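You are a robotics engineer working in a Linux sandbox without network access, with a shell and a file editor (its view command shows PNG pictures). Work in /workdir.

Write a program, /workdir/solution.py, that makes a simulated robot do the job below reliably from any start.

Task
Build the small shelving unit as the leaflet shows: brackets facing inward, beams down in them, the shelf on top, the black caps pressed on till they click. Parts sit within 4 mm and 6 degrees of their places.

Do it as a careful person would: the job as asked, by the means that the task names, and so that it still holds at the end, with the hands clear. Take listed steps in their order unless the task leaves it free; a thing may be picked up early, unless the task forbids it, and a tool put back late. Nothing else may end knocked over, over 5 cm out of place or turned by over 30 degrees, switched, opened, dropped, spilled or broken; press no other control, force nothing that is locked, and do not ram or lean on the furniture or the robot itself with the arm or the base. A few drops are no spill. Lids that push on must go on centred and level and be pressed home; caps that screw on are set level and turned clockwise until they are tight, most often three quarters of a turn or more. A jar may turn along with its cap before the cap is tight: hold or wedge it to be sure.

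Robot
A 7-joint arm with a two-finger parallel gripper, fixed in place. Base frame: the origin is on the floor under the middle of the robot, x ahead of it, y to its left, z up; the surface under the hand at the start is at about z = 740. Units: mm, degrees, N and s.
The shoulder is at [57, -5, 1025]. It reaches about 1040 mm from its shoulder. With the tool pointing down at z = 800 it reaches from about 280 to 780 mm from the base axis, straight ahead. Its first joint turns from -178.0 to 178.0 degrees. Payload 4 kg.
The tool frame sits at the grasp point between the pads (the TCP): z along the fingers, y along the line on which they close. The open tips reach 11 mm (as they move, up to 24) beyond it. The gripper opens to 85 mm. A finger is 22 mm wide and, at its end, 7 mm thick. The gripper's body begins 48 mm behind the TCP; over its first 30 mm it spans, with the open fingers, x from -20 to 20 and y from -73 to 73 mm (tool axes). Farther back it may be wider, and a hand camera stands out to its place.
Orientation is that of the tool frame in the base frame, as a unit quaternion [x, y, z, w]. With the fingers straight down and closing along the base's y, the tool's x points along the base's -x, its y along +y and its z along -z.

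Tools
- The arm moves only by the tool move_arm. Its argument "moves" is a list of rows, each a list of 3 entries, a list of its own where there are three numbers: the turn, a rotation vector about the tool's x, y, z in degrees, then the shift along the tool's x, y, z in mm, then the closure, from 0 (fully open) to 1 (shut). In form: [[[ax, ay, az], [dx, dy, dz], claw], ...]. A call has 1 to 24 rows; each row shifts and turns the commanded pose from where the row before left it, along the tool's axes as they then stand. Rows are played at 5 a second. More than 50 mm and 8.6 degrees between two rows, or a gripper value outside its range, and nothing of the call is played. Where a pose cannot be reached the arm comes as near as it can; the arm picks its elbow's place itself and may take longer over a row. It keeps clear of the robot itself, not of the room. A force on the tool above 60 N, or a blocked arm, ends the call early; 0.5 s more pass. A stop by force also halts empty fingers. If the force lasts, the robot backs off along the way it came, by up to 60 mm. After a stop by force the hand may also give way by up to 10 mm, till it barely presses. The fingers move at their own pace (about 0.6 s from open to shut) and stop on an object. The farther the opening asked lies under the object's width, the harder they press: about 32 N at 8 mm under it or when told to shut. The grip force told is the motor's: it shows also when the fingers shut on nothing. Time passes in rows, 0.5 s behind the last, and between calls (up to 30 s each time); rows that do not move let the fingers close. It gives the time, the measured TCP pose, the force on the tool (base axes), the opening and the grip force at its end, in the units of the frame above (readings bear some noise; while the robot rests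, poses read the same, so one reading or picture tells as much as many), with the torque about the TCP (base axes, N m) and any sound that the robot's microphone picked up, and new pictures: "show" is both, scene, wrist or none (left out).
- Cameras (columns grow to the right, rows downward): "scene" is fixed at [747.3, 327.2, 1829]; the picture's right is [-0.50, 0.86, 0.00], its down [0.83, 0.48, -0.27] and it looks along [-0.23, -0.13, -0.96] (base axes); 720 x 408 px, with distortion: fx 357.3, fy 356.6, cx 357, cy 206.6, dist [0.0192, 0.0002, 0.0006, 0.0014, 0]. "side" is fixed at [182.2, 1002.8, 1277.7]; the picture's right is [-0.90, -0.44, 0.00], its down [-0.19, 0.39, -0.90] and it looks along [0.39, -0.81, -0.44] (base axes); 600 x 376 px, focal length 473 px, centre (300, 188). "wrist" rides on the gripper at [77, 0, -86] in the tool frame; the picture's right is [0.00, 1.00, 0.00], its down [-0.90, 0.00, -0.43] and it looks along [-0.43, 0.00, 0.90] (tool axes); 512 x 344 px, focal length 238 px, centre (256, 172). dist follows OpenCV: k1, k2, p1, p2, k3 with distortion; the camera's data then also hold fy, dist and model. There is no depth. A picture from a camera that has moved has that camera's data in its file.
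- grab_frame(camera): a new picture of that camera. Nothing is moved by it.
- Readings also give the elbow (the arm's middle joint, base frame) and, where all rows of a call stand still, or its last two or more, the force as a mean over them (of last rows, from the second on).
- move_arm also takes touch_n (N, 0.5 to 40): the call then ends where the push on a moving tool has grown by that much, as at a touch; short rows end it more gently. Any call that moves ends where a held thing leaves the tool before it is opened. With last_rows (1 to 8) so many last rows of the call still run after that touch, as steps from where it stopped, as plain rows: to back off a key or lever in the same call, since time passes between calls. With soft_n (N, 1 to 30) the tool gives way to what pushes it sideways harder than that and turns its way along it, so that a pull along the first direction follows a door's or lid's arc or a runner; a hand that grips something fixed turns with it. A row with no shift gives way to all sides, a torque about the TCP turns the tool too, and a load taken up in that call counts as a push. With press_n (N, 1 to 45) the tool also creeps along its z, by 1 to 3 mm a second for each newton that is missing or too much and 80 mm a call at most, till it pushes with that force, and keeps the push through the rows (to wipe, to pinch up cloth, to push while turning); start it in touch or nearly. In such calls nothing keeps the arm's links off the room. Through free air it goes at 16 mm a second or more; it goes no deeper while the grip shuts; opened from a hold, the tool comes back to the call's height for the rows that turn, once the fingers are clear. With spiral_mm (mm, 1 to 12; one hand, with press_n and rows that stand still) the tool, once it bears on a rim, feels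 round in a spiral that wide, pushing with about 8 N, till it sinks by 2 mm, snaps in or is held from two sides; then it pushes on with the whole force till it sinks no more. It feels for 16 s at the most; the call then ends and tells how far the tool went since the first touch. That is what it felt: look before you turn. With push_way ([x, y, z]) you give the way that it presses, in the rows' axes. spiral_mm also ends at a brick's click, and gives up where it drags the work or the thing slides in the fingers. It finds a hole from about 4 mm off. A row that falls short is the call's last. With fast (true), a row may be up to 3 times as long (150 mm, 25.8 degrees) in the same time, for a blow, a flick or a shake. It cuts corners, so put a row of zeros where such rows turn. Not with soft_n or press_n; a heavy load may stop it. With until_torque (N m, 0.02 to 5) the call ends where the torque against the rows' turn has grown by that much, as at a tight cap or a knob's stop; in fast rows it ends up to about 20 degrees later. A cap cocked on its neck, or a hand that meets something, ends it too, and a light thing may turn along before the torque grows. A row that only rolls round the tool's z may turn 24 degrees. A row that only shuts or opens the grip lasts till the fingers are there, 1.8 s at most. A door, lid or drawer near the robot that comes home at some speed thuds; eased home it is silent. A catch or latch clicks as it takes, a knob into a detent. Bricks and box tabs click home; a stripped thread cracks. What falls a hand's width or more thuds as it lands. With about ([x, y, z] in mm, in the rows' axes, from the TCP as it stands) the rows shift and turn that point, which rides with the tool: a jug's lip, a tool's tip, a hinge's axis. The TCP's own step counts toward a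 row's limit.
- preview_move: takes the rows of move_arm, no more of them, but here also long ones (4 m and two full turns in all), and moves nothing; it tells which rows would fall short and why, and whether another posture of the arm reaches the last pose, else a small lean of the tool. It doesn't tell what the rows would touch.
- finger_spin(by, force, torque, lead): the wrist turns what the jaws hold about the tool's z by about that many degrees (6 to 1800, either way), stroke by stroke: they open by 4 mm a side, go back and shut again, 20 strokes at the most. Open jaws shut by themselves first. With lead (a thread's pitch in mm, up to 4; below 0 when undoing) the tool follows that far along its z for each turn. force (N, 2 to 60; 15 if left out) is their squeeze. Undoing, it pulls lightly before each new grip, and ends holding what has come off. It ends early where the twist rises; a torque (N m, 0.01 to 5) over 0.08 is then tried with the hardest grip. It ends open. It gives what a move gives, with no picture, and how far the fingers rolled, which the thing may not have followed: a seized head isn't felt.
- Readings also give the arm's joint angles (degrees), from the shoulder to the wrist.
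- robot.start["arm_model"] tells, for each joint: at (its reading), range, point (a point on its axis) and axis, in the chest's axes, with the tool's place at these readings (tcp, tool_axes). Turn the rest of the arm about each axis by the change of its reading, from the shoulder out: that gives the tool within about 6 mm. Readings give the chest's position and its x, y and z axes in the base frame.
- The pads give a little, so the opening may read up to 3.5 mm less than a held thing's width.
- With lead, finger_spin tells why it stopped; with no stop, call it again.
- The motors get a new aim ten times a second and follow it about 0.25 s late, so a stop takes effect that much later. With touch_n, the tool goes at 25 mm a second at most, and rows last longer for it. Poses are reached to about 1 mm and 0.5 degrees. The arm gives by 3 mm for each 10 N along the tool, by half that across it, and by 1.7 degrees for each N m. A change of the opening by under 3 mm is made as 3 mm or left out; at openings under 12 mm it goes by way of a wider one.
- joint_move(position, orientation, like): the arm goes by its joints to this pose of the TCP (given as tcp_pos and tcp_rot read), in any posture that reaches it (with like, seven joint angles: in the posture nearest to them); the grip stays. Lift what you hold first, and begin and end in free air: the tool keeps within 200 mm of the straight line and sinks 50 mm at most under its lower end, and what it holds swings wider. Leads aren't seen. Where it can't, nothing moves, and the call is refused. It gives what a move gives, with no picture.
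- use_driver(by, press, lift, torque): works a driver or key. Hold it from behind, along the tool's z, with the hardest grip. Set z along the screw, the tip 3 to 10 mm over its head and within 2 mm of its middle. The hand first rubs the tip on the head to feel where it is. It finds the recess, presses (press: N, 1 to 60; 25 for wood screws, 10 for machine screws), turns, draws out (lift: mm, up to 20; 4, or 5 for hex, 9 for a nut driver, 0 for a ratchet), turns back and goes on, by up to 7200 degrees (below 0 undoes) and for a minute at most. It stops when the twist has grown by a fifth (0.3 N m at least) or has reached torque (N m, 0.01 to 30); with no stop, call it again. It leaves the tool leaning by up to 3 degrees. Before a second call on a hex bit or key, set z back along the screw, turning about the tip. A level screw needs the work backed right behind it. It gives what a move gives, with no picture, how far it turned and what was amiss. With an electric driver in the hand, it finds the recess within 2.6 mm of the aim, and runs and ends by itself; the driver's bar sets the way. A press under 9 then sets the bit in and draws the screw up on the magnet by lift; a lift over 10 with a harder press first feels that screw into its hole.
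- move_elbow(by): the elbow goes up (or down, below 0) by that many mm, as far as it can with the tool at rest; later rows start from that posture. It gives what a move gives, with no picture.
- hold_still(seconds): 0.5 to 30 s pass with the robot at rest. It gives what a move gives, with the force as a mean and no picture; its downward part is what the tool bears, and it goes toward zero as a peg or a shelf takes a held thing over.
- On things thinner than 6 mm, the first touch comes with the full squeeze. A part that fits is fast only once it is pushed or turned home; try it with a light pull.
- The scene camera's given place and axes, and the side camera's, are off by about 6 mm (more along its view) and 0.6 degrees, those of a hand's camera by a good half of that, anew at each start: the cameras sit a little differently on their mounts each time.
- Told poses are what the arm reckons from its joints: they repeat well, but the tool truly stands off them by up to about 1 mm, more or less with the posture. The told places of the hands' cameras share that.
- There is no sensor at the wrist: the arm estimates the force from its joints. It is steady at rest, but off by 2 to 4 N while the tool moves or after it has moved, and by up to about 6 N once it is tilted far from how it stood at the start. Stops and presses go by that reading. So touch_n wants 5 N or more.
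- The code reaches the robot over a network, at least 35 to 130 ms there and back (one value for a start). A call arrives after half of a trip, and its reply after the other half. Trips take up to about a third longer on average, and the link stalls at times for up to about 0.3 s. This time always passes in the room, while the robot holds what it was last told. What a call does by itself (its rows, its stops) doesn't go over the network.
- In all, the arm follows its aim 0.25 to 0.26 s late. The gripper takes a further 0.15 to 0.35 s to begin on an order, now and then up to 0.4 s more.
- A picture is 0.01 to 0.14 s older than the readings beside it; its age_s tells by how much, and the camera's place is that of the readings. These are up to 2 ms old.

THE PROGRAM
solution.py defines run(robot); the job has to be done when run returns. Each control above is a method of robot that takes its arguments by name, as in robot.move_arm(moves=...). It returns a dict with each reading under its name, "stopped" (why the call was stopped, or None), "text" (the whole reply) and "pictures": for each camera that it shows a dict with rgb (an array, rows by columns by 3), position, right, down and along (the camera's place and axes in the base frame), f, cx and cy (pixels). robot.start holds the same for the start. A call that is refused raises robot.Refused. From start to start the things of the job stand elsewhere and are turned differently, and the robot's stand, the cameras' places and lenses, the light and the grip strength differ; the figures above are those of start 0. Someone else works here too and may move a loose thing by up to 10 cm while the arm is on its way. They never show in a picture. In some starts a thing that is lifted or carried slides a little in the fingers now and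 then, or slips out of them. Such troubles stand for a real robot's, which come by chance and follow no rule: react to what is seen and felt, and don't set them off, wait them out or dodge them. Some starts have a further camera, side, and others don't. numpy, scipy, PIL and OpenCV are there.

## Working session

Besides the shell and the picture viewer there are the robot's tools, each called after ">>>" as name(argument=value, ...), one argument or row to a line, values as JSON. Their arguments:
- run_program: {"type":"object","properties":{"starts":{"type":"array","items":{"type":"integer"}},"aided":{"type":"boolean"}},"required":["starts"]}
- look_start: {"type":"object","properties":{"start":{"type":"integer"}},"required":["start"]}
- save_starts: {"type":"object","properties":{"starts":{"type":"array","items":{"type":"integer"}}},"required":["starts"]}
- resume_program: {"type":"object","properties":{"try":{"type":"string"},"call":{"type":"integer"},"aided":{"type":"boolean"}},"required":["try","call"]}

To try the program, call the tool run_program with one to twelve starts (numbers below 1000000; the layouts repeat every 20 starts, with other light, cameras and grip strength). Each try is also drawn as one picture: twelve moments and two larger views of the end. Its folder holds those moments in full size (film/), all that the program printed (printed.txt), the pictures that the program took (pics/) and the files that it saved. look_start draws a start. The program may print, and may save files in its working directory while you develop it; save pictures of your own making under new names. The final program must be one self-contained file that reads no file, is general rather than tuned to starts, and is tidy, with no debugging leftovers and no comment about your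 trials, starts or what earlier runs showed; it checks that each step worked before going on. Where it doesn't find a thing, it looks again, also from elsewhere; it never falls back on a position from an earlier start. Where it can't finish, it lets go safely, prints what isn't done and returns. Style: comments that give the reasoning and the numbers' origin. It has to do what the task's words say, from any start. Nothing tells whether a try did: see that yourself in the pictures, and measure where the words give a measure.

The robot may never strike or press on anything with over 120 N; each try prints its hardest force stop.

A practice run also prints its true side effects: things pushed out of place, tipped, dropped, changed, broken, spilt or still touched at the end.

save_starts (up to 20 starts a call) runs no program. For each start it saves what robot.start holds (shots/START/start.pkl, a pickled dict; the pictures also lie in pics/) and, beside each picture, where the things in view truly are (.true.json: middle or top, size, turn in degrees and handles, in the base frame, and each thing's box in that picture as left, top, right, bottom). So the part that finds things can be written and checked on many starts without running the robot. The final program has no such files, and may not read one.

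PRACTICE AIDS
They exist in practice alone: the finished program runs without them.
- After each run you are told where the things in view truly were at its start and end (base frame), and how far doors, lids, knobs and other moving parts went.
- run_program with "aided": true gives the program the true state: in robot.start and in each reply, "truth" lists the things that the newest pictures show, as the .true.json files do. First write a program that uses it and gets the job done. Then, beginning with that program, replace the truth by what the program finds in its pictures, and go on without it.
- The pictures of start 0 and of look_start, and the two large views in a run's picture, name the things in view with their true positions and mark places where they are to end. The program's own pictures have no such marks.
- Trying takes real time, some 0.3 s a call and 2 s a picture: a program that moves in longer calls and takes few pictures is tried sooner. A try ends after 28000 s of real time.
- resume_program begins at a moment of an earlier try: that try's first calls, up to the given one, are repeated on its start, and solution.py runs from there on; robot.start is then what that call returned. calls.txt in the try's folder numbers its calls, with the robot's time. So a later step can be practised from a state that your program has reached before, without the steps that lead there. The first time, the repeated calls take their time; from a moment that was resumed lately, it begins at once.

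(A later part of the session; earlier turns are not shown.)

```bash
cd /workdir && cat src/60_plan*
```

```text
# ---------------------------------------------------------------- planning how to hold a part

def unit_places():
    """Where the parts belong, in the base's frame and in the leaflet's order: {(kind, number): pose}."""
    post_top = PLATE_THICKNESS + POST_LENGTH
    beam_floor = PLATE_THICKNESS + BRACKET_FLOOR
    places = {}
    for n, (x, y) in enumerate(CORNERS):  # the brackets' bisector, 45 degrees in a post's frame, points inward
        places['post', n] = turned((heading([-x, -y]) - 45) * Z, (x * SOCKET_X, y * SOCKET_Y, post_top - POST_LENGTH / 2))
    for n, side in enumerate((1, -1)):
        places['long beam', n] = turned(90 * Z, (side * SOCKET_X, 0, beam_floor + BEAM_HEIGHT / 2))
    for n, side in enumerate((1, -1)):
        places['short beam', n] = pose((0, side * SOCKET_Y, beam_floor + BEAM_HEIGHT / 2))
    places['shelf', 0] = pose((0, 0, beam_floor + BEAM_HEIGHT))
    for n, (x, y) in enumerate(CORNERS):  # a cap is half as deep as it is high
        places['cap', n] = pose((x * SOCKET_X, y * SOCKET_Y, post_top))
    return places


PLACES = unit_places()
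_HALF_TURNS = [turned(180 * axis) for axis in (0 * X, X, Y, Z)]
# The turns that leave a part as it was.
SYMMETRIES = {'post': [np.eye(4)], 'long beam': _HALF_TURNS, 'short beam': _HALF_TURNS, 'shelf': _HALF_TURNS[::3],
              'cap': [turned(yaw * Z) for yaw in range(0, 360, 90)]}
# The sides that a part can be set down with on top, by how many quarter turns it then still needs.
# A flat beam goes by way of standing on end, since fingers cannot get under it to roll it.
_BEAM_SIDES = [[Z, -Z], [X, -X], [Y, -Y]]
SIDES_UP = {'post': [[Z], [X, -X, Y, -Y]], 'long beam': _BEAM_SIDES, 'short beam': _BEAM_SIDES, 'shelf': [[Z]],
            'cap': [[Z], [X, -X, Y, -Y], [-Z]]}
# How far over its place a part first meets the unit: the socket's rim, or the posts' tops.
_OVER_BRACKET = POST_LENGTH - BRACKET_FLOOR
ENTRIES = {'post': SOCKET_TOP - PLATE_THICKNESS, 'long beam': _OVER_BRACKET, 'short beam': _OVER_BRACKET,
           'shelf': _OVER_BRACKET - BEAM_HEIGHT + 5, 'cap': CAP_HEIGHT / 2}
HOVER = 20.  # over the entry or the ground, for the last look
APPROACH = 55.  # along the fingers, before a grip and after letting go
LIFT = 40.
ELBOW_ROOM = Shape([block(0, 0, 105, 153, 0, 180)], 200)  # the finished unit, and 30 mm more for the hand


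class Grips:
    """Ways to hold a part across one axis of one of its boxes: tool poses in the part's frame, and their costs.
    The fingertips reach `depths` past an anchor, from all round in steps of 15 degrees."""

    def __init__(self, name, axis, anchors, depths, sideways=(0,), box=0):
        part = PARTS[name]
        low, high = part.shape.boxes[box]
        self.width = (high - low) @ axis
        tip = tip_reach(self.width)
        across = np.c_[np.cross(axis, np.roll(axis, 1)), axis, np.roll(axis, 1)]
        poses = np.array([pose(anchor, across @ spin(angle * Y) @ spin(flip * Z)) @ pose((side, 0, depth - tip))
                          for anchor, depth, side, angle, flip
                          in itertools.product(anchors, depths, sideways, range(0, 360, 15), (0, 180))])
        pad = apply(poses, [(x, 0, tip - back) for x in range(-10, 11, 2) for back in np.arange(.5, 37)])
        touching = ((pad > low) & (pad < high)).all(2)
        areas = 2. * touching.sum(1)
        centres, radii = hand_balls(self.width + 7)
        clear = np.min([Solids([part]).clearance(apply(poses @ pose(-back * Z), centres), radii)
                        for back in (0, 15, 30)], axis=0)
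        keep = (areas > 100) & (clear > 3)
        self.poses = poses[keep]
        self.middles = (pad * touching[..., None]).sum(1)[keep] / touching.sum(1)[keep, None]
        # The end of a part that reaches over 80 mm toward the camera is out of the picture; one near it fills it.
        overhang = ((part.shape.corners - self.poses[:, None, :3, 3]) * self.poses[:, None, :3, 0]).sum(2).max(1)
        crowding = 70 - Solids([part]).clearance(apply(self.poses, CAMERA_PLACE[None]), 0., 70.)
        self.costs = 400 / np.minimum(areas[keep], 400) + np.clip(overhang - 80, 0, 30) / 8 + crowding / 20

    def levers(self, axes):
        """The level distance from the grip to the part's middle, for the part (or a stack) turned so."""
        return np.linalg.norm((self.middles @ np.swapaxes(axes, -1, -2))[..., :2], axis=-1)


@functools.cache
def grips_of(name):
    if name == 'post':
        return [Grips(name, axis, [z * Z for z in (70, 62, 54, 0, -15, -35)], (10, 5, 0)) for axis in (X, Y)]
    if name == 'shelf':
        return [Grips(name, Y, [(x, 0, 17) for x in (-15, 0, 15)], (9, 5), box=1)]
    if name == 'cap':
        return [Grips(name, axis, [0 * X], (10, 8, 5.5, 3, 0, -3), (-5, 0, 5)) for axis in (X, Y)]
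    anchors = [x * X for x in ((0, -21, 21, -42, 42, -65, 65) if name == 'long beam' else (0, -14, 14, -32, 32))]
    # On a flat beam the fingertips' lower corner comes to 4.8 mm under its middle, at each of the first few leans.
    depths = [(4.8 - 11 * math.sin(angle)) / math.cos(angle) for angle in np.radians(range(0, 61, 15))]
    return [Grips(name, Y, anchors, (8, 4, 0, -4)), Grips(name, Z, anchors, depths)]


# The ends of the shut fingers, and their attitudes for a push along x: upright, or leaning to any side.
FINGERTIPS = Shape([block(0, 0, 11, 7, tip_reach(0) - 36, tip_reach(0))], 4)
PUSH_AXES = np.array([spin(side * Z) @ spin(tilt * Y) @ tool_axes(roll - side) for tilt in (0, 20, 40, 60, 72)
                      for side in range(0, 360 if tilt else 1, 30) for roll in range(0, 360, 90)])
RUN_UP = 7.  # the fingers come down that far behind a part that they are to push

# A move takes a part to its target, which is in the unit if there is a place; without a release, it only pushes.
Move = collections.namedtuple('Move', 'cost grip width opening release target place')


def distinct(moves):
    """The first of the moves to each target."""
    firsts = {}
    for move in moves:
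        firsts.setdefault(tuple(move.target.round(2).flat), move)
    return list(firsts.values())


class Planner:
    """Finds the next move for a part: to a place in the unit, or else to a spot from which that is easier."""

    # (how much wider than the part the fingers open, room beside them, cost)
    OPENINGS = ((22, 4, 0), (14, 3, .4), (8, 1.5, 1.5))

    def __init__(self, bench, kinematics):
        self.bench, self.kinematics = bench, kinematics
        self.tried = []  # the tool's poses in earlier moves; if one of these is wanted again, it has failed before

    def _reach_cost(self, tools, lift):
        """Leaning is the worse the more; so is coming close to a joint's limit at or over these poses."""
        ease = np.min([self.kinematics.ease(at) for at in (tools, tools @ pose(-APPROACH * Z), shifted(tools, lift * Z))],
                      axis=0)
        repeats = sum((abs(tools - tool) < [.3, .3, .3, 6]).all((1, 2)) for tool in self.tried)
        return np.where(ease > 5, (lean(-tools[:, :3, 2]) / 35) ** 2 + np.maximum(16 - ease, 0) / 6 + 2 * repeats, np.inf)

    def _room(self, tools, width, lift, obstacles):
        """The opening with which the fingers can come and go at each pose, and its cost."""
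        def free(ways, opening, margin):
            # Raising the hand by the margin asks for that much room beside the fingers, and none under them.
            centres, radii = hand_balls(opening)
            return obstacles.clearance(apply(shifted(np.array(ways), margin * Z), centres), radii, 5.).min(0) >= margin

        openings, costs = np.zeros(len(tools)), np.full(len(tools), np.inf)
        left = np.flatnonzero(free([shifted(tools, height * Z) for height in np.linspace(0, lift, 4)], width, 1.5))
        for extra, margin, cost in self.OPENINGS:
            if len(left):
                fits = free([tools[left] @ pose(-back * Z) for back in np.linspace(0, APPROACH, 4)], width + extra, margin)
                openings[left[fits]], costs[left[fits]] = width + extra, cost
                left = left[~fits]
        return openings, costs + .8 * ~free([shifted(tools, -2 * Z)], width, .01)

    def _picks(self, part, grips, obstacles):
        """The grips that can be had where the part lies: (their numbers, openings, costs)."""
        tools = part.pose @ grips.poses
        numbers = np.flatnonzero(lean(-tools[:, :3, 2]) < 63)
        if not len(numbers):
            return numbers, np.zeros(0), np.zeros(0)
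        tools = tools[numbers]
        openings, costs = self._room(tools, grips.width, LIFT, obstacles)
        costs += self._reach_cost(tools, LIFT) / 2 + (grips.costs + grips.levers(part.pose[:3, :3]) / 30)[numbers]
        best = np.argsort(costs)[:min(np.isfinite(costs).sum(), 120)]
        return numbers[best], openings[best], costs[best]

    def moves(self, part, targets, lift, steepest, obstacles):
        """Moves of a part to targets, given as (pose, cost, place or None); the cheapest come first."""
        moves = []
        poses, target_costs = np.array([target[0] for target in targets]), np.array([target[1] for target in targets])
        for grips in grips_of(part.name) if targets else ():
            numbers, openings, costs = self._picks(part, grips, obstacles)
            tools = poses[:, None] @ grips.poses[numbers]
            t, g = np.nonzero(lean(-tools[..., :3, 2]) < steepest)
            if not len(t):
                continue
            totals = costs[g] + target_costs[t] + grips.levers(poses[:, :3, :3])[t, numbers[g]] / 30 \
                + self._reach_cost(tools[t, g], lift)
            order = np.argsort(totals)[:np.isfinite(totals).sum()]
            found = len(moves)
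            for first in range(0, min(len(order), 1200), 100):
                batch = order[first:first + 100]
                releases, extras = self._room(tools[t[batch], g[batch]], grips.width, lift, obstacles)
                moves += [Move(totals[n] + extra, grips.poses[numbers[g[n]]], grips.width, openings[g[n]], release,
                               poses[t[n]], targets[t[n]][2])
                          for n, release, extra in zip(batch, releases, extras) if np.isfinite(extra)]
                if len(moves) > found + 20:
                    break
        return sorted(moves, key=lambda move: move.cost)

    def spots(self, part, sides_up):
        """Targets for setting a part down, flat on the board or the table, with room around and well within reach."""
        bench = self.bench
        things = Solids(bench.things(part)[2:] + [bench.keep_out, Thing('unit', ELBOW_ROOM, bench.base.pose)])
        grid = np.array([(x, y, 0) for x in range(-115, 270, 23) for y in range(-480, 481, 30)], float)
        places = apply(bench.board.pose, grid)
        room = things.clearance(places[:, None] + 15 * Z, 0., 110.)
        costs = (110 - room) / 40 + (abs(np.linalg.norm(places[:, :2], axis=1) - 540) / 130) ** 2 \
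            + np.linalg.norm(places - part.pose[:3, 3], axis=1) / 500
        turns = [spin(yaw * Z) @ frame_along(up)[:, [1, 2, 0]].T for up in sides_up for yaw in range(0, 360, 30)]
        outlines = np.array([np.r_[part.shape.corners, part.shape.skin[::7]] @ turn.T for turn in turns])
        targets, taken = [], []
        for n in np.argsort(costs):
            if len(taken) == 8:
                break
            if room[n] < 28 or any(np.linalg.norm(grid[n] - other) < 60 for other in taken):
                continue
            beyond = (abs(outlines[..., :2] + grid[n, :2]) - BOARD.boxes[0, 1, :2]).max(2)
            on_board = beyond.max(1) < -6
            on_table = beyond.min(1) > 28
            middles = grid[n] + np.outer(np.where(on_board, 0, -BOARD_THICKNESS) - outlines[..., 2].min(1), Z)
            clear = things.clearance(apply(bench.board.pose, outlines + middles[:, None]), 0.) > 14
            usable = np.flatnonzero((on_board | on_table) & clear)
            targets += [(bench.board.pose @ pose(middles[k], turns[k]), costs[n], None) for k in usable]
            taken += [grid[n]] * (len(usable) > 0)
        return targets

    def _to_unit(self, part, steepest, obstacles):
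        targets = [(self.bench.base.pose @ at @ symmetry, .3 * place[1], place) for place, at in PLACES.items()
                   if place[0] == part.name and place not in self.bench.built for symmetry in SYMMETRIES[part.name]]
        return self.moves(part, targets, ENTRIES[part.name] + HOVER, steepest, obstacles)

    def _carry(self, part, spots, obstacles):
        """The best move to one of the spots, given level by level, from which the part gets a level further."""
        for level, targets in enumerate(spots):
            for move in distinct(self.moves(part, targets, HOVER, 78, obstacles))[:8]:
                resting = part.at(move.target)
                if self.moves(resting, spots[level - 1], HOVER, 78, obstacles) if level \
                        else self._to_unit(resting, 33, obstacles):
                    return move
        return None

    def _strokes(self, part, way, obstacles):
        """The poses in which the shut fingers can meet a part to push it that way, and their costs."""
        body, solid = apply(part.pose, part.shape.corners), Solids([part])
        axes = spin(heading(way) * Z) @ PUSH_AXES
        tips = FINGERTIPS.points @ np.swapaxes(axes, 1, 2)
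        lowest = np.array([tip[tip[:, 2] < tip[:, 2].min() + 1].mean(0) for tip in tips])
        lowest[:, 2] = tips[..., 2].min(1)
        behind = np.r_[part.pose[:2, 3], body[:, 2].min()] - 200 * way
        side = np.cross(Z, way) * np.ptp(body @ np.cross(Z, way))
        # A low push at the middle moves a part best.  9.5 mm just clears the board, for a part that lies beside it.
        options = list(itertools.product((0, -.3, .3), (3, 9.5, 17)))
        places = np.array([behind + lane * side + level * Z - lowest for lane, level in options]).reshape(-1, 3)
        costs = np.repeat([5 * abs(lane) + level / 12 for lane, level in options], len(axes))
        tools = np.array([pose(place, turn) for place, turn in zip(places, itertools.cycle(axes))])
        runs = solid.travel(apply(tools, FINGERTIPS.points), way)
        tools[:, :3, 3] += np.minimum(runs, 400)[:, None] * way
        bites = solid.travel(apply(shifted(tools, 2 * Z - 6 * way), FINGERTIPS.points), way) < 14
        centres, radii = hand_balls(0)
        ways_in = shifted(tools, -RUN_UP * way) @ np.array([[pose(-back * Z)] for back in np.linspace(0, APPROACH, 4)])
        free = Solids(obstacles.things + [part]).clearance(apply(shifted(ways_in, 2 * Z), centres), radii, 5.).min(0) > 2
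        costs += self._reach_cost(tools, LIFT) / 2
        usable = bites & free & np.isfinite(costs)
        return tools[usable], costs[usable]

    def _pushes(self, part, obstacles):
        """Moves that push a part along or across itself, one for each target; the cheapest come first."""
        sizes = np.diff(part.shape.boxes[0], axis=0)[0]
        along = heading(part.pose[:3, np.argmax(sizes * np.linalg.norm(part.pose[:2, :3], axis=0))])
        core = apply(part.pose, part.shape.skin + part.shape.inward)  # what merely grazes the part does not stop it
        moves, (centres, radii) = [], hand_balls(0)
        for way in (spin((along + turn) * Z)[:, 0] for turn in range(0, 360, 90)):
            tools, costs = self._strokes(part, way, obstacles)
            for distance in range(10, int(min(obstacles.travel(core, way), 110)) + 1, 10) if len(tools) else ():
                ends = shifted(tools, distance * way + 2 * Z)  # that much higher, the ground is no obstacle
                costs = np.where(obstacles.clearance(apply(ends, centres), radii, 5.) > 2, costs, np.inf)
                totals = costs + self._reach_cost(ends, LIFT) / 2 + distance / 50
                target, best = shifted(part.pose, distance * way), np.argmin(totals)
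                on_table = abs(apply(inverse(self.bench.table.pose), target[:3, 3]) - TABLE.boxes[0].mean(0))[:2] \
                    < np.diff(TABLE.boxes[0], axis=0)[0, :2] / 2 - 40
                if distance % 30 == 20 and np.isfinite(totals[best]) and on_table.all():
                    moves.append(Move(totals[best], inverse(part.pose) @ tools[best], 0, 0, None,
                                      landed(part, target, obstacles), None))
        return sorted(moves, key=lambda move: move.cost)

    def _next(self, part, afresh, obstacles):
        # The tilt of a tipped cap is seen to some 5 degrees only, and it shifts as the fingers close.
        unsure = afresh or (part.name == 'cap' and lean(part.pose[:3, 2]) > 5)
        direct = self._to_unit(part, 33, obstacles)
        if direct and not unsure:
            return direct[0]
        spots = [self.spots(part, sides) for sides in SIDES_UP[part.name]]
        move = self._carry(part, spots, obstacles) or next(iter(direct or self._to_unit(part, 63, obstacles)), None)
        if move:
            return move
        pushes = self._pushes(part, obstacles)
        for move in pushes:
            if self._carry(part.at(move.target), spots, obstacles):
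                return move
        # Where no one push will do, the part is at least brought more into the open.
        column = np.outer((20, 70, 120), Z)
        return min(pushes, default=None,
                   key=lambda move: move.cost - obstacles.clearance(move.target[:3, 3] + column, 0., 100.) / 8)

    def plan(self, part, afresh=False):
        """The next move.  With `afresh` the part is first set down, for a better grip than the last one."""
        move = self._next(part, afresh, self.bench.obstacles(part))
        if not move:
            raise Trouble(f'no grip on the {part.name} can be reached')
        self.tried += [part.pose @ move.grip, move.target @ move.grip]
        return move

    def shut_in(self, part):
        """Whether the steps before a part's own would make it much harder to take from where it lies."""
        def cheapest(obstacles):
            return min(self._picks(part, grips, obstacles)[2].min(initial=99) for grips in grips_of(part.name))

        earlier = list(itertools.takewhile(lambda name: name != part.name, PARTS))
        things = [thing for thing in self.bench.things(part) if thing.name not in earlier] + [self.bench.keep_out]
        unit_then = [PARTS[name].at(self.bench.base.pose @ at) for (name, _), at in PLACES.items() if name in earlier]
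        return cheapest(Solids(things + unit_then)) > cheapest(Solids(things)) + 1.5

    def still_free(self, target, held, width):
        """Whether the closed fingers have room when the part is brought to its target as it is now held."""
        centres, radii = hand_balls(width)
        return self.bench.obstacles().clearance(apply(target @ inverse(held.pose), centres), radii) > -1

    def parkings(self, held, width, origin):
        """Moves that set down the part as it is held, best first: on a free spot, or else where it came from."""
        targets = [target for sides in SIDES_UP[held.name] for target in self.spots(held.at(origin), sides)]
        poses = np.array([origin] + [target[0] for target in targets])
        tools = poses @ inverse(held.pose)
        releases, costs = self._room(tools, width, HOVER, self.bench.obstacles())
        costs += self._reach_cost(tools, HOVER) + ([10] + [target[1] for target in targets])
        return [Move(costs[n], inverse(held.pose), width, width, max(releases[n], width + 8), poses[n], None)
                for n in np.argsort(costs, kind='stable')[:10]]
```

```bash
cd /workdir && cat src/70_lookout* src/80_work*
```

```text
# ---------------------------------------------------------------- keeping track of things

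HIGH = TABLE_HEIGHT + 245  # the hand passes 55 mm over the tallest thing there can be, a capped post
LOW = TABLE_HEIGHT + 65  # ... and over whatever lies flat


def outline(thing):
    return apply(thing.pose, thing.shape.corners[:8])


def worst_gap(shape, first, second):
    """How far a shape's corners lie apart between two poses, at the most."""
    return np.linalg.norm(apply(first, shape.corners[:8]) - apply(second, shape.corners[:8]), axis=1).max()


def hollowness(cap, side, view, others):
    """How deep a dark band a view shows across the cap's face toward `side` z; None if it shows too little of it.
    The open face's inner walls make one of over .35 (in the logarithm); a closed face has none over .16."""
    middle = apply(cap.pose, side * CAP_HEIGHT / 2 * Z)
    slant = unit(view.eye[:3, 3] - middle) @ cap.pose[:3, 2] * side
    steps = np.linspace(-10.5, 10.5, 43)
    grid = np.stack(np.broadcast_arrays(steps[:, None], steps, side * CAP_HEIGHT / 2), -1)
    points = apply(cap.pose, grid.reshape(-1, 3))
    pixels = view.pixels(points)
    shown = view.camera.free(view.sight, pixels) & ~others.hide(view.eye[:3, 3], points)
    if slant < .5 or shown.mean() < .9:
        return None
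    patch = np.log(sample(view.rgb.mean(2, dtype=np.float32), pixels.reshape(43, 43, 2)) + 10)
    profiles = ndimage.gaussian_filter1d([patch[:, 9:-9].mean(1), patch[9:-9].mean(0)], .8)
    brims = np.minimum(np.maximum.accumulate(profiles, 1), np.maximum.accumulate(profiles[:, ::-1], 1)[:, ::-1])
    return (brims - profiles).max(1).mean()


class Lookout:
    """Keeps the bench's record of things true, by looking."""

    # The board's thirds, and what lies around them: (x, y) of their middles.
    NEAR = [(0, -300), (0, 0), (0, 300)]
    FAR = [(220, -330), (220, -50), (-120, -460), (-120, 0), (-120, 420)]

    def __init__(self, robot, pilot):
        self.robot, self.pilot, self.bench = robot, pilot, pilot.bench
        self.viewpoints = collections.defaultdict(list)  # from where each zone was looked at; views would fill the memory

    def get_bearings(self):
        """Finds the base from the board's rough place, calibrates the camera on the kit, and finds the parts."""
        pilot, bench = self.pilot, self.bench
        for yaw in (0, 60, -60, 120, -120):
            view = pilot.look(outline(bench.base), 330, without=[bench.base], floor=HIGH, yaws=[yaw])
            # The scene camera tells the place to some 20 mm; a fit finds home from about 10.
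            base, share = max((fit(bench.base.at(shifted(bench.base.pose, (x, y, 0))), [view], None,
                                   trust([20, 20, 3, .3, .3, 5]), (9, 6, 4, 3))
                               for x, y in itertools.product(range(-30, 31, 15), repeat=2)), key=lambda entry: entry[1])
            if share > .58:
                break
            bench.lay_out(find_board([self.robot.grab_frame(camera=name)['pictures'][name]
                                      for name in ('scene', 'wrist')])[0])
        else:
            raise Trouble('the base was not found')
        bench.lay_out(base.pose)
        views = [view]
        for yaws in ((-90, -120), (90, 120), (-30, -60), (30, 60)):
            views.append(pilot.look(outline(bench.base), 330, views, [bench.base], HIGH, yaws))
        bench.lay_out(calibrate(bench.base, views, bench.solids(bench.base))[0].pose)
        balance_colours(bench.base, views)
        # From far, a shift of the camera looks much like a turn.  Near views tell the two apart,
        # and the board's ends tell its heading to a tenth of a degree.
        middle, near = apply(bench.base.pose, 85 * Z), []
        for yaw in (120, 40, -40, -120):
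            pilot.go(pose(middle, tool_axes(heading(middle) + yaw)))
            near.append(pilot.picture())
        views += self._overview(self.NEAR[::2])
        bench.lay_out(calibrate(Thing('kit', KIT, bench.base.pose), views + near, Solids(bench.loose))[0].pose)
        self._search(views)

    def missing(self, name):
        known = [thing for thing in self.bench.things() if thing.name == name]
        return sum(place[0] == name for place in PLACES) - len(known)

    def _overview(self, zones):
        """Three views of each zone, each time from new viewpoints."""
        views = []
        for zone in zones:
            points = apply(self.bench.board.pose, [(zone[0] + x, zone[1] + y, 20)
                                                   for x in (-180, -60, 60, 180) for y in (-150, 0, 150)])
            for _ in range(3):
                views.append(self.pilot.look(points, 380, self.viewpoints[zone][-4:], floor=HIGH))
                self.viewpoints[zone].append(types.SimpleNamespace(eye=views[-1].eye))
        return views

    def _search(self, views):
        for name in ('post', 'shelf', 'long beam', 'short beam', 'cap'):  # large ones first, as they hide the others
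            if self.missing(name):
                find_parts(name, self.missing(name), views, self.bench)

    def survey(self, zones):
        """Looks for the parts whose whereabouts are not known."""
        self._search(self._overview(zones))

    def inspect(self, part):
        """Takes a close look at a part from two sides and updates its pose.  Returns the views."""
        for _ in range(3):
            views, before = [], part.pose
            for _ in range(2):
                distance = {'cap': 150, 'short beam': 170}.get(part.name, 200)
                views.append(self.pilot.look(outline(part), distance, views, [part], LOW))
            longest = before[:3, np.argmax(np.diff(part.shape.boxes[0], axis=0))]
            found, score = best_fit(part, [before] + guesses(part.name, before[:3, 3], longest), views,
                                    self.bench.solids(part))
            if score < .3:
                self.bench.forget(part)
                find_parts(part.name, 1, views, self.bench)  # it may still be in these views
                raise Trouble(f'the {part.name} is not where it was')
            part.pose = found.pose
            if apart(before, part.pose)[0] < 12:  # else it may be partly out of these views
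                break
        if part.name == 'cap':
            part.pose = part.pose @ turned(180 * X * (part.pose[:3, 2] @ before[:3, 2] < 0))  # till seen otherwise
            self._tell_sides(part, views)
        return views

    def _tell_sides(self, cap, views):
        """A cap's outline is the same either way up, so its faces have to tell where it is open."""
        others, vote = self.bench.solids(cap), 0
        for side in (1, -1, 1, 0):
            seen = [(face, hollowness(cap, face, view, others)) for view in views for face in (1, -1)]
            vote = sum(face * np.clip(value - .26, -.2, .2) for face, value in seen if value is not None)
            if abs(vote) > .15 or not side:
                break
            outward = cap.pose[:3, 2] * (np.sign(cap.pose[2, 2]) if abs(cap.pose[2, 2]) > .4 else side)
            views.append(self.pilot.look(outline(cap), 150, views, [cap], LOW, facing=unit(outward + .3 * Z)))
        if vote > 0:
            cap.pose = cap.pose @ turned(180 * X)

    def confirm(self, part, views):
        """Refines a part's pose with a last, near view; trouble if that does not show it there any more."""
        others = self.bench.solids(part)
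        found = fit(part, views, others, trust([3, 3, 3, 4, 4, 4]), FINE, resting=True)[0]
        borne_out, shown = Edges(views[-1], found, 2, others).support().sum(1)
        if shown > 15 and borne_out < .2 * shown:
            self.bench.forget(part)
            raise Trouble(f'the {part.name} has moved')
        flat, tilt = levelled(found.pose)
        part.pose = landed(part, flat, others) if tilt < 3 and levelled(part.pose)[1] < .5 else found.pose

    def see_held(self, view, just_taken=False):
        """Updates how the part sits in the hand.  One view tells little about depth, so the part is taken to sit
        as before, or to have slid straight down; other ways are tried only if these fit badly."""
        pilot, held, others = self.pilot, self.pilot.held, self.bench.solids()
        down = unit(view.tool[2, :3] * [-1, 0, -1])
        plumb = pose(axes=np.c_[np.cross(Y, down), Y, down])  # the tool's frame, turned between the pads to z down
        before = inverse(plumb) @ pilot.grasp
        room = max(headroom(held, view.tool @ pilot.grasp, others), 0)

        def tried(shift, turn, leeway):
            """(Score, pose, motion between the pads) of a fit from that motion, with that leeway in it."""
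            start = view.tool @ plumb @ turned(turn * Y, shift) @ before
            prior = trust([*leeway[:3], .15, leeway[3], .2], inverse(before))
            found, share = fit(Thing(held.name, held.shape, start), [view], others, prior, FINE)  # no tint in the shade
            now = inverse(view.tool) @ found.pose
            motion = difference(np.eye(4), inverse(plumb) @ now @ inverse(before)) * [1, 1, 1, 0, 1, 0]
            sunk = (view.tool @ (pilot.grasp - now))[2, 3] > room + 2.5
            return 0 if sunk else share - min(.008 * np.linalg.norm(motion), .1), now, motion

        def best(entries):
            return max(entries, key=lambda entry: entry[0])

        if just_taken:  # it still lies where it did; as the camera sees it, that is up to 3 mm from where it was taken to be
            found = best([tried((along, side, 0), 0, (.8, .4, .6, .5))
                          for along in (0, -1.5, 1.5, -3, 3) for side in (0, -.6, .6, -1.2, 1.2)])
            if found[0] < .55:
                other = best([tried(along * X, 0, (2, .4, .6, .5)) for along in range(-44, 45, 4)])
                found = other if other[0] > found[0] + .1 else found
            steady = None
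        else:
            steady = best([tried(side * Y, 0, (.25, .3, .25, .15)) for side in (0, -.5, .5)])
            slid = [tried(sink * Z, 0, (.25, .3, 4, .15)) for sink in range(0, 37, 3)]
            found = best([steady] + [entry for entry in slid if entry[2][2] > 1.5])
            if found[0] < .45:
                along = before[:3, np.argmax(np.diff(held.shape.boxes[0], axis=0))] * [1, 0, 1]
                shifts = [(across, 0, sink) for across in (-6, 0, 6) for sink in range(-4, 41, 6)]
                starts = [*itertools.product(shifts, (-24, -12, -5, 0, 5, 12, 24)),
                          *((along * slide, 0) for slide in range(-45, 46, 5))]
                other = best([tried(shift, turn, (2, .3, 3, 5)) for shift, turn in starts])
                found = other if other[0] > found[0] + .15 else found
            if found[0] < .15:
                raise Trouble(f'the {held.name} does not show in the hand')
        held.pose = found[1]
        pilot.grasp = plumb @ twist(found[2] * (np.eye(6)[1] if found is steady else 1)) @ before

    def seat(self, place, view):
        """A place's true pose, from what the view shows of the base or of the posts that are to carry the part."""
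        bench, held = self.bench, self.pilot.held

        def refit(thing, prior):
            others = Solids(bench.things(thing) + ([held.at(view.tool @ held.pose)] if held else []))
            return fit(thing, [view], others, prior, FINE)[0].pose

        if place[0] == 'post':
            foot = PLACES[place][:3, 3] * [1, 1, 0]
            socket = refit(Thing('socket', SOCKET, bench.base.pose @ pose(foot)), trust([1, 1, .4, .1, .1, .3]))
            return socket @ pose(-foot) @ PLACES[place]
        nominal = bench.base.pose @ PLACES[place]
        reach = PARTS[place[0]].shape.boxes[0, 1, :2] + POST_WIDTH
        planned, seen = [], []
        for n in range(4):
            point = apply(inverse(nominal) @ bench.base.pose @ PLACES['post', n], 0 * Z)
            if (abs(point[:2]) < reach).all():  # a post has play in its socket, and sways about its foot
                post = refit(bench.built['post', n], trust([1, 1, .5, .6, .6, 2], pose(-POST_LENGTH / 2 * Z)))
                planned.append(point[0] + 1j * point[1])
                seen.append(apply(inverse(nominal) @ post, -point[2] * Z)[:2] @ [1, 1j])
        planned, seen = np.array(planned), np.array(seen)
        turn = np.angle(((seen - seen.mean()) * planned.conj()).sum(), deg=True) if len(seen) > 1 else 0
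        return nominal @ turned(turn * Z, (seen.mean().real, seen.mean().imag, 0))

    def in_place(self, place, at):
        """Whether a part at this pose sits in its place, to three quarters of the 4 mm and 6 degrees allowed."""
        nominal = self.bench.base.pose @ PLACES[place]
        gaps = [apart(nominal @ symmetry, at) for symmetry in SYMMETRIES[place[0]]]
        return any(distance < 3 and angle < 4.5 for distance, angle in gaps)

    def check(self, place, views):
        """Whether a part sits in its place; if not, it no longer counts as built.
        Seated parts have over half of their edges borne out; with less, the part is inspected."""
        part = self.bench.built[place]
        found, share = fit(part, views, self.bench.solids(part), trust([2, 2, 2, 2, 2, 2]), (6, 4, 2.5, 2))
        if share < .55 or not self.in_place(place, found.pose):
            with contextlib.suppress(Trouble):
                self.inspect(part)
            if place in self.bench.built and not self.in_place(place, part.pose):
                self.bench.loose.append(self.bench.built.pop(place))
        return place in self.bench.built

    def audit(self, kinds):
        """Checks the built parts of these kinds, in views from around the unit."""
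        places, views = [place for place in self.bench.built if place[0] in kinds], []
        points = apply(self.bench.base.pose, [(x * (SOCKET_X + 12), y * (SOCKET_Y + 12), z)
                                              for x, y in CORNERS for z in (115, 175)])
        for side in (X, Y, -X, -Y) if places else ():
            with contextlib.suppress(NoWay):
                views.append(self.pilot.look(points, 260, views, self.bench.built.values(), HIGH,
                                             facing=unit(side + .6 * Z)))
        for place in places:
            if not self.check(place, views):
                print(f'A {place[0]} is not in its place.')


# ---------------------------------------------------------------- the work

TOUCH = 7.  # N; the force reading is off by up to 4 N while the tool moves
PATIENCE = 12  # troubles over any one part
# What must be left alone once a part of each kind is on.  A cap that has clicked would pull its post out.
HOLDS_DOWN = {'post': [], 'long beam': ['post'], 'short beam': ['post'], 'shelf': ['long beam', 'short beam'],
              'cap': ['shelf', 'cap']}
OFFSETS = (0 * X, 0 * X, .8 * Y, -.8 * Y, .8 * X, -.8 * X)  # from a place as it is seen, try by try


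def way_in(name):
    """The poses, relative to its place, through which a part is let down from over its entry.
    Beams and shelf have half a mm of play between the posts, and the shelf's lips one around the beams.
    So one end goes in first with 2.5 mm to spare and is then moved over, to make room for the other."""
    def one_end_first(axis, half, rim, depth, away):
        tilt = math.degrees((depth + 4) / (2 * half)) * np.cross(Z, axis)
        return [turned(tilt * share, axis * aside * away + height * Z) for share, aside, height in (
            (1, 2.5, rim + depth / 2 + 6), (1, 2.5, rim + 2 - depth / 2), (1, -1.5, rim + 2 - depth / 2),
            (0, -1.5, rim - depth), (0, 0, rim - depth))]

    if name == 'shelf':
        return one_end_first(Y, 100, ENTRIES[name] - 2, 7, -1) + one_end_first(X, 70, 5, 3.5, 1)
    if 'beam' in name:
        return one_end_first(X, PARTS[name].shape.boxes[0, 1, 0], ENTRIES[name], 5, -1)
    return []


class Builder:
    """Moves the parts, one at a time."""

    def __init__(self, robot):
        self.bench = Bench(find_board([robot.start['pictures']['scene']])[0])
        self.pilot = Pilot(robot, self.bench)
        self.arm, self.lookout = self.pilot.arm, Lookout(robot, self.pilot)
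        self.planner = Planner(self.bench, self.pilot.kinematics)
        self.origin = None  # where the held part was taken from
        self.setbacks = collections.Counter()  # by part and by place

    def _corrected(self, view):
        """The tool stands some tenths of a mm off its aim.  Gives the aim that brings it to a pose near this view's."""
        shift, turn = self.arm.aim[:3, 3] - view.tool[:3, 3], view.tool[:3, :3].T @ self.arm.aim[:3, :3]
        return lambda tool: shifted(tool, shift) @ pose(axes=turn)

    def _approach(self, part, move, views):
        """Brings the open fingers before the part and takes a last look.  Gives the aim for any pose of the tool."""
        tool = part.pose @ move.grip
        self.arm.set_opening(move.opening)
        self.pilot.go(tool @ pose(-APPROACH * Z), then=[tool, shifted(tool, LIFT * Z)])
        views = views + [self.pilot.picture()]
        self.lookout.confirm(part, views)
        aim = self._corrected(views[-1])
        self.arm.move(aim(part.pose @ move.grip @ pose(-(APPROACH - 10) * Z)))
        return aim

    def push(self, part, move, views):
        """Slides a part aside.  The fingertips may have to pass within a mm of the ground, so they feel for it first."""
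        arm, shift = self.arm, (move.target - part.pose)[:3, 3] * [1, 1, 0]
        run_up = RUN_UP * unit(shift)
        grip = inverse(part.pose) @ shifted(part.pose @ move.grip, -run_up)
        aim = self._approach(part, move._replace(grip=grip), views)
        start = aim(part.pose @ grip)
        if arm.move(start, shifted(start, -4.5 * Z), step=4, touch=TOUCH):
            start = shifted(arm.aim, (aim(arm.pose)[2, 3] + .4 - arm.aim[2, 3]) * Z)
        arm.move(start, pressing=True)
        arm.move(shifted(start, run_up + shift), step=4, touch=12)
        gone = np.clip(np.linalg.norm((arm.aim - start)[:3, 3]) - RUN_UP, 0, None)
        part.pose = shifted(part.pose, gone * unit(shift))
        arm.move(shifted(arm.aim, 2 * Z - run_up), step=5)
        self.pilot.rise(arm.aim[2, 3] + LIFT)

    def take(self, part, move, views):
        """Grips a part and lifts it."""
        pilot, arm = self.pilot, self.arm
        aim = self._approach(part, move, views)
        tool = part.pose @ move.grip
        arm.move(aim(tool), step=5, touch=TOUCH + 1)
        reached = apart(tool, arm.pose)[0] < 3
        if reached:
            arm.fingers(0)
        if not reached or abs(arm.width - move.width) > 3.5:
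            self._let_go(move.opening)
            raise Trouble(f'the fingers did not get hold of the {part.name}')
        self.bench.forget(part)
        # The pads centre the part and square it; only its place and turn between them are kept from before.
        pilot.grasp = twist(difference(arm.pose, tool) * [1, 0, 1, 0, 1, 0]) @ inverse(move.grip)
        pilot.held, self.origin, part.pose = part, part.pose, pilot.grasp
        self.lookout.see_held(pilot.picture(), just_taken=True)
        if arm.move(shifted(arm.aim, LIFT * Z), step=10, touch=25):
            self._lower(move.opening)
            raise Trouble(f'the {part.name} is stuck')
        self.lookout.see_held(pilot.picture())

    def _line_up(self, move, height, offset):
        """Brings the held part over its target by eye.  Gives the target, and the aim for any pose of the part."""
        held, target = self.pilot.held, move.target
        for _ in range(4):
            view = self.pilot.picture()
            self.lookout.see_held(view)
            if move.place:
                nominal = self.bench.base.pose @ PLACES[move.place]
                target = self.lookout.seat(move.place, view) @ pose(offset) @ inverse(nominal) @ move.target
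            if not self.planner.still_free(target, held, move.width):
                raise Trouble(f'the {held.name} has slid too far in the fingers')
            corrected, hover = self._corrected(view), shifted(target, height * Z)
            if worst_gap(held.shape, view.tool @ held.pose, hover) < 1.5:
                break
            self.arm.move(corrected(hover @ inverse(held.pose)), touch=15)
        return target, lambda at, grip=inverse(held.pose): corrected(at @ grip)

    def _let_go(self, opening):
        arm = self.arm
        arm.move(shifted(arm.aim, max(arm.pose[2, 3] - arm.aim[2, 3], 0) * Z), pressing=True)
        arm.fingers(opening)
        self.pilot.held = None
        arm.move(arm.aim @ pose(-APPROACH * Z), step=20)

    def _hover(self, move, height):
        tool = move.target @ inverse(self.pilot.held.pose)
        self.pilot.go(shifted(tool, height * Z), then=[tool, tool @ pose(-APPROACH * Z)])

    def _lower(self, opening):
        """Lets the held part straight down and go.  That is done by touch, so it works even if it cannot be made out."""
        arm, part = self.arm, self.pilot.held
        depth = min(headroom(part, arm.pose @ part.pose, self.bench.solids()), arm.pose[2, 3] - TABLE_HEIGHT)
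        arm.move(shifted(arm.aim, -(depth + 1.5) * Z), step=3, touch=TOUCH)
        if arm.width > 4:
            part.pose = arm.pose @ part.pose
            self.bench.loose.append(part)
        self._let_go(opening)

    def set_down(self, move):
        self._hover(move, HOVER)
        with contextlib.suppress(Trouble):
            self._line_up(move, HOVER, 0 * X)
        self._lower(move.release)

    def fit_in(self, move):
        """Lets the held part down into its place.  If it meets a rim, it is tried again a little to one side."""
        pilot, arm, part = self.pilot, self.arm, self.pilot.held
        height, clicks = ENTRIES[part.name] + HOVER, arm.clicks
        symmetry = inverse(self.bench.base.pose @ PLACES[move.place]) @ move.target
        self._hover(move, height)
        # A long part that lands on one end turns between the pads, and has to be taken anew.
        for _ in range(1 if way_in(part.name) else 5):
            offset = OFFSETS[self.setbacks[move.place] % len(OFFSETS)]
            target, aim = self._line_up(move, height, offset)
            steps = [pose((ENTRIES[part.name] + 12) * Z)] + way_in(part.name)
            # The arm cuts corners, so it stays at each of them for a row.
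            path = [aim(target @ inverse(symmetry) @ step @ symmetry) for step in steps for _ in range(2)]
            arm.move(*path, aim(shifted(target, -14 * Z)), step=4, touch=TOUCH)
            self.lookout.see_held(pilot.picture())
            # A cap stops up to 4 mm short of home until it is pressed.
            reached = arm.pose @ part.pose
            short = reached[2, 3] - target[2, 3]
            if short < (5.5 if part.name == 'cap' else 4) and apart(reached, target)[1] < 8:
                break
            self.setbacks[move.place] += 1
            arm.move(shifted(arm.aim, (height - max(short, 0)) * Z), step=8, touch=20)
        else:
            raise Trouble(f'the {part.name} does not go in')
        if part.name == 'cap':
            self._press_home(clicks, 26)  # the pads hold about 28 N
        part.pose = target
        self.bench.built[move.place] = part
        self._let_go(move.release)
        if part.name != 'cap':
            if not self.lookout.check(move.place, [pilot.picture()]):
                raise Trouble(f'the {part.name} is not in its place')
        elif arm.clicks == clicks:
            self._press_from_above(move.place)

    def _press_home(self, clicks, most):
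        """Pushes down by about 3 N a step till there are more than these clicks, or the force is that high."""
        arm = self.arm
        for _ in range(14):
            if arm.clicks > clicks or arm.force[2] > most:
                break
            arm.move(shifted(arm.aim, -2.5 * Z), pressing=True)
        arm.move(shifted(arm.aim, (arm.pose[2, 3] - arm.aim[2, 3]) * Z), pressing=True)

    def _press_from_above(self, place):
        """Presses a cap home with the tips of the shut fingers."""
        arm, cap = self.arm, self.bench.built[place]
        start, clicks = arm.aim, arm.clicks
        arm.fingers(0)
        tips = corners([[-11, -7, tip_reach(0)], [11, 7, tip_reach(0)]]) @ start[:3, :3].T
        lowest = tips[tips[:, 2] < tips[:, 2].min() + 1].mean(0)
        contact = pose(apply(cap.pose, CAP_HEIGHT / 2 * Z) - lowest, start[:3, :3])
        arm.move(shifted(contact, 20 * Z))
        arm.move(shifted(contact, -6 * Z), step=3, touch=TOUCH)
        self._press_home(clicks, 38)
        arm.move(shifted(contact, 20 * Z), start)
        arm.fingers(FULL_OPENING)
        if arm.clicks == clicks:
            self.bench.loose.append(self.bench.built.pop(place))
            raise Trouble('the cap did not click')

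    def handle(self, part, afresh=False):
        """Puts a part in, by way of as many stops as it needs.  With `afresh`, it is only moved to a free spot."""
        for _ in range(8):
            views = self.lookout.inspect(part)
            for place in self.open_places():  # a part that slips just over its place may fall right into it
                if place[0] == part.name != 'cap' and self.lookout.in_place(place, part.pose):
                    self.bench.forget(part)
                    self.bench.built[place] = part
                    return None
            move = self.planner.plan(part, afresh)
            if not move.release:
                self.push(part, move, views)
                continue
            self.take(part, move, views)
            if move.place:
                return self.fit_in(move)
            self.set_down(move)
            if afresh:
                return None
        raise Trouble(f'the {part.name} does not come to lie as it should')

    def free_hand(self):
        """Puts down whatever is still held, and rises clear of the work."""
        arm, pilot = self.arm, self.pilot
        if pilot.held and arm.width > 4:
            for move in self.planner.parkings(pilot.held, arm.width, self.origin):
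                with contextlib.suppress(NoWay):
                    self.set_down(move)
                    break
            else:
                self._lower(arm.width + 10)
        pilot.held = None
        pilot.rise(HIGH + 20)

    def open_places(self):
        return [place for place in PLACES if place not in self.bench.built]

    def step(self):
        """Does the next thing in the leaflet's order."""
        bench, lookout, name = self.bench, self.lookout, self.open_places()[0][0]
        for zones in (lookout.NEAR, lookout.NEAR + lookout.FAR):
            if lookout.missing(name):
                lookout.survey(zones)
        shut_in = [part for part in bench.loose if not bench.built and not self.setbacks[part] and self.planner.shut_in(part)]
        parts = shut_in or [part for part in bench.loose if part.name == name]
        if not parts:
            raise Trouble(f'no {name} was found')
        part = min(parts, key=lambda part: (self.setbacks[part], apart(part.pose, bench.base.pose)[0]))
        self.setbacks[part] += 1
        if self.setbacks[part] > 4:  # it may have been seen wrongly, or be no part at all
            bench.forget(part)
            return
        self.handle(part, afresh=bool(shut_in))

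    def build(self):
        """Builds the unit.  What is built is checked after each trouble, and before the next kind goes onto it."""
        bench, lookout = self.bench, self.lookout
        lookout.get_bearings()
        troubles, checked_for = collections.Counter(), 'post'
        while self.open_places() and troubles[len(bench.built)] < PATIENCE:
            try:
                if checked_for != self.open_places()[0][0]:
                    self.free_hand()
                    kinds = {kind for kind, _ in bench.built}
                    lookout.audit(kinds.difference(*(HOLDS_DOWN[kind] for kind in kinds)))
                    checked_for = self.open_places()[0][0]
                self.step()
            except Trouble as trouble:
                print(f'Trying anew: {trouble}.')
                troubles[len(bench.built)] += 1
                checked_for = None
        self.free_hand()
        lookout.audit({'shelf', 'cap'})  # they sit on all the other parts, and hide much of them


def run(robot):
    builder = Builder(robot)
    for stage in (builder.build, builder.free_hand):
        try:
            stage()
        except Trouble as trouble:
            print(f'Stopped: {trouble}.')
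    left = collections.Counter(name for name, _ in builder.open_places())
    print('Not done: ' + ', '.join(f'{count} x {name}' for name, count in left.items()) if left else 'The unit is built.')
```

```bash
cd /workdir && ls runs | tail -12 && cat dev/lg.sh dev/tr.sh dev/ed.py && cat dev/rec.py | head -120
```

```text
021_start34
021_start35
021_start36
021_start38
022_start33
022_start34
022_start38
022_start39
022_start42
022_start43
022_start49
022_start51
#!/bin/bash
# lg.sh run from to : compact log between times
awk -v a=$2 -v b=$3 '$1+0>=a && $1+0<=b' runs/$1*/log.txt | grep -v "check (\|let go\|! step\|free hand$\|audit$\|as much as was" | sed -E 's/ +/ /g; s/\[ /[/g; s/ \]/]/g; s/-0\. /0 /g; s/([0-9])\.([] ])/\1\2/g; s/ #[0-9]+ / /; s/ F \[[^]]*\]//' | cut -c1-${4:-170}
#!/bin/bash
# tr.sh run [before] [after]: context of each trouble
for d in runs/$1*; do echo "## $d $(tail -1 $d/log.txt)"; grep -v "check (\|let go\|free hand$\|audit$\|as much as was\|hollow side" $d/log.txt | grep -B${2:-4} -A${3:-0} "! step\|REFUSED\|logerr\|! free_hand\|Traceback" | sed -E 's/ +/ /g; s/\[ /[/g; s/ \]/]/g; s/-0\. /0 /g; s/([0-9])\.([] ])/\1\2/g; s/ #[0-9]+ / /; s/ F \[[^]]*\]//' | cut -c1-${4:-175}; done
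def sub(f,a,b):
    s=open(f).read(); assert s.count(a)==1,(f,a,s.count(a)); open(f,'w').write(s.replace(a,b))
def between(f,a,b,new):
    s=open(f).read(); i=s.index(a); j=s.index(b,i); open(f,'w').write(s[:i]+new+s[j:])
G,A,S,P,F,L,K,W=['/workdir/src/'+n+'.py' for n in ('10_geometry','20_arm','30_sight','40_pilot','50_search','60_plan','70_lookout','80_work')]
# ---- dev recorder
import pickle,time,traceback,sys as _sys
_run=run
def run(robot):
    np.set_printoptions(precision=1,suppress=True,linewidth=200)
    out=open('log.txt','w'); views=[]; events=[]; state={'b':None,'truth':{}, 'calls':0}
    def L(*a): print('%6.1f #%d v%d'%(state['b'].arm.reading['t'] if state['b'] else 0,state['calls'],len(views)),*a,file=out); out.flush()
    def rel(T):
        b=state['b'].bench; T=inverse(b.base.pose)@T
        return '%s x%s z%s'%(T[:3,3].round(1),np.array2string(T[:3,0],precision=2),np.array2string(T[:3,2],precision=2))
    def wrap(cls,name,post):
        f=getattr(cls,name)
        def g(*a,**k):
            try: r=f(*a,**k)
            except Trouble as e:
                L('  !',name,e,*([state['b'].arm.joints,state['b'].arm.pose[:3,3],state['b'].arm.reading['text'][:200].replace('\n',' ')*(name=='follow')] if name in('follow','go') else [])); raise
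            try: post(r,*a,**k)
            except Exception as e: L('logerr',name,repr(e))
            return r
        setattr(cls,name,g)
    def pre(cls,name,fn):
        f=getattr(cls,name)
        def g(*a,**k):
            fn(*a,**k); return f(*a,**k)
        setattr(cls,name,g)
    class R:
        def __getattr__(s,n):
            f=getattr(robot,n)
            if n in('start','Refused'): return f
            def g(**k):
                try: r=f(**k); state['calls']+=1
                except robot.Refused as e:
                    L('    REFUSED',n,e,{a:np.round(b,2).tolist() for a,b in k.items() if a!='moves'},state['b'].arm.joints,state['b'].arm.pose[:3,3]); raise
                if n=='grab_frame' and k['camera']=='wrist':
                    p=dict(r['pictures']['wrist']); p['rgb']=cv2.imencode('.png',p['rgb'])[1]
                    b=state['b']; h=b.pilot.held
                    views.append(dict(picture=p,width=b.arm.width,truth=r.get('truth'),held=h and (h.name,h.pose.copy()),base=b.bench.base.pose,board=b.bench.board.pose,
                        loose=[(t.name,t.pose.copy()) for t in b.bench.loose],built={k:t.pose.copy() for k,t in b.bench.built.items()},caller=[fr.name for fr in traceback.extract_stack()[-9:-1] if fr.name!='g']))
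                elif n!='grab_frame':
                    if r['stopped'] or r.get('heard'): L('    robot:',(r['stopped'] or '').split(';')[0][:70],r.get('heard'),'F',r['wrist_force'],'w',r['gripper_width'])
                return r
            return g
    def truth_of(name,T):
        tr=views[-1]['truth'] if views else None
        tr=[t for t in tr or [] if t['name'].endswith(name) and t['name']!='shelving base']
        if not tr: return ''
        sh=PARTS[name].shape.corners; c=apply(T,(sh.min(0)+sh.max(0))/2)
        t=min(tr,key=lambda t:np.linalg.norm(c-t['centre'])); return '| err %s tilt %s yaw %s'%((c-t['centre']).round(1),t['tilt'],t['yaw'])
    last={}
    _bf=best_fit
    def bf(*a):
        r=_bf(*a); last['score']=r[1]; return r
    globals()['best_fit']=bf
    _fit=fit
    def ft(*a,**k):
        r=_fit(*a,**k); last.setdefault('fits',[]).append(r[1]); return r
    globals()['fit']=ft
    _ho=hollowness
    def ho(cap,side,view,others):
        r=_ho(cap,side,view,others)
        if r is not None: L('    hollow side %d (up %.1f): %.3f'%(side,side*cap.pose[2,2],r))
        return r
    globals()['hollowness']=ho
    def fits(): return np.array2string(np.array(last.pop('fits',[0])[-4:]),precision=2)
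    def clear(*a,**k): last.pop('fits',None)
    pre(Builder,'build',lambda s: state.update(b=s))
    wrap(Lookout,'get_bearings',lambda r,s: L('base',s.bench.base.pose[:3,3],round(heading(s.bench.base.pose[:3,0]),2),'cam',np.array2string(difference(np.eye(4),s.pilot.camera.error),precision=2)))
    wrap(Lookout,'_search',lambda r,s,*a: L('survey',[(t.name[:5],*apply(inverse(s.bench.base.pose),t.pose[:3,3]).round().astype(int).tolist()) for t in s.bench.loose],'missing',{n:s.missing(n) for n in PARTS if s.missing(n)}))
    pre(Builder,'handle',lambda s,p,afresh=False: L('==',p.name,'afresh' if afresh else ''))
    wrap(Lookout,'inspect',lambda r,s,p: L('  inspect',p.name,'%.2f'%last['score'],rel(p.pose),truth_of(p.name,p.pose)))
    wrap(Planner,'plan',lambda m,s,p,*a: L('  plan',m.place,'lean %d>%d c%.1f open+%d/%d'%(lean(-(p.pose@m.grip)[:3,2]),lean(-(m.target@m.grip)[:3,2]),m.cost,m.opening-m.width,(m.release or 0)-m.width),'grip',m.grip[:3,3],'' if m.place else rel(m.target)))
    def conf(s,p,v): last['before']=p.pose; clear()
    pre(Lookout,'confirm',conf)
    wrap(Lookout,'confirm',lambda r,s,p,v: L('  confirm',difference(last['before'],p.pose),'last view',np.round(Edges(v[-1],p,2,s.bench.solids(p)).support().sum(1),0),truth_of(p.name,p.pose)))
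    def sh(s,v,**k): last['before']=s.pilot.held.pose; last['grasp']=s.pilot.grasp; clear()
    pre(Lookout,'see_held',sh)
    def shp(r,s,v,**k):
        h=s.pilot.held; n=len(last['fits']); D=h.pose@inverse(last['before'])
        L('  held %.2f%s moved'%(max(last['fits'][:3]),('/%.2f'%max(last['fits']))*bool(max(last['fits'])>max(last['fits'][:3])+.05)+'*'*(n>30)),np.r_[D[:3,3],spin_vector(D[:3,:3])],'w %.1f F'%s.pilot.arm.width,s.pilot.arm.force,truth_of(h.name,v.tool@h.pose))
    wrap(Lookout,'see_held',shp)
    pre(Lookout,'seat',clear)
    def seatp(r,s,place,v):
        h=s.pilot.held; 
        L('  seat',fits(),difference(s.bench.base.pose@PLACES[place],r)[[0,1,2,5]],'part',apply(inverse(r),(v.tool@h.pose)[:3,3]) if h else '')
    wrap(Lookout,'seat',seatp)
    wrap(Builder,'_press_home',lambda r,s,c,m: L('    pressed',s.arm.clicks-c,'F',s.arm.force,'z',s.arm.pose[2,3]))
    pre(Builder,'_press_home',lambda s,c,m: L('    press from z',s.arm.pose[2,3]))
    pre(Builder,'push',lambda s,p,m,v: L('  push',m.target[:3,3]-p.pose[:3,3]))
    wrap(Arm,'follow',lambda *a,**k:None); wrap(Pilot,'go',lambda *a,**k:None)
    pre(Builder,'_let_go',lambda s,o: L('  let go'))
    pre(Lookout,'check',clear)
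    wrap(Lookout,'check',lambda r,s,place,v: L('  check' if r else '  ! step CHECK',place,fits(),r and truth_of(place[0],s.bench.built[place].pose)))
    wrap(Builder,'step',lambda *a:None); wrap(Builder,'free_hand',lambda *a:None)
    pre(Lookout,'audit',lambda s,k: L('audit'))
    pre(Builder,'free_hand',lambda s: L('free hand'))
    if '_dev_setup' in globals(): _dev_setup(L,state,wrap,pre)
    try: _run(R())
    except Exception:
        L(traceback.format_exc()); print(traceback.format_exc()[-300:])
    finally:
        L('end cpu %.0f'%time.process_time())
        s={k:v for k,v in robot.start.items()}
        pickle.dump(dict(start=s,views=views),open('data.pkl','wb'))
```

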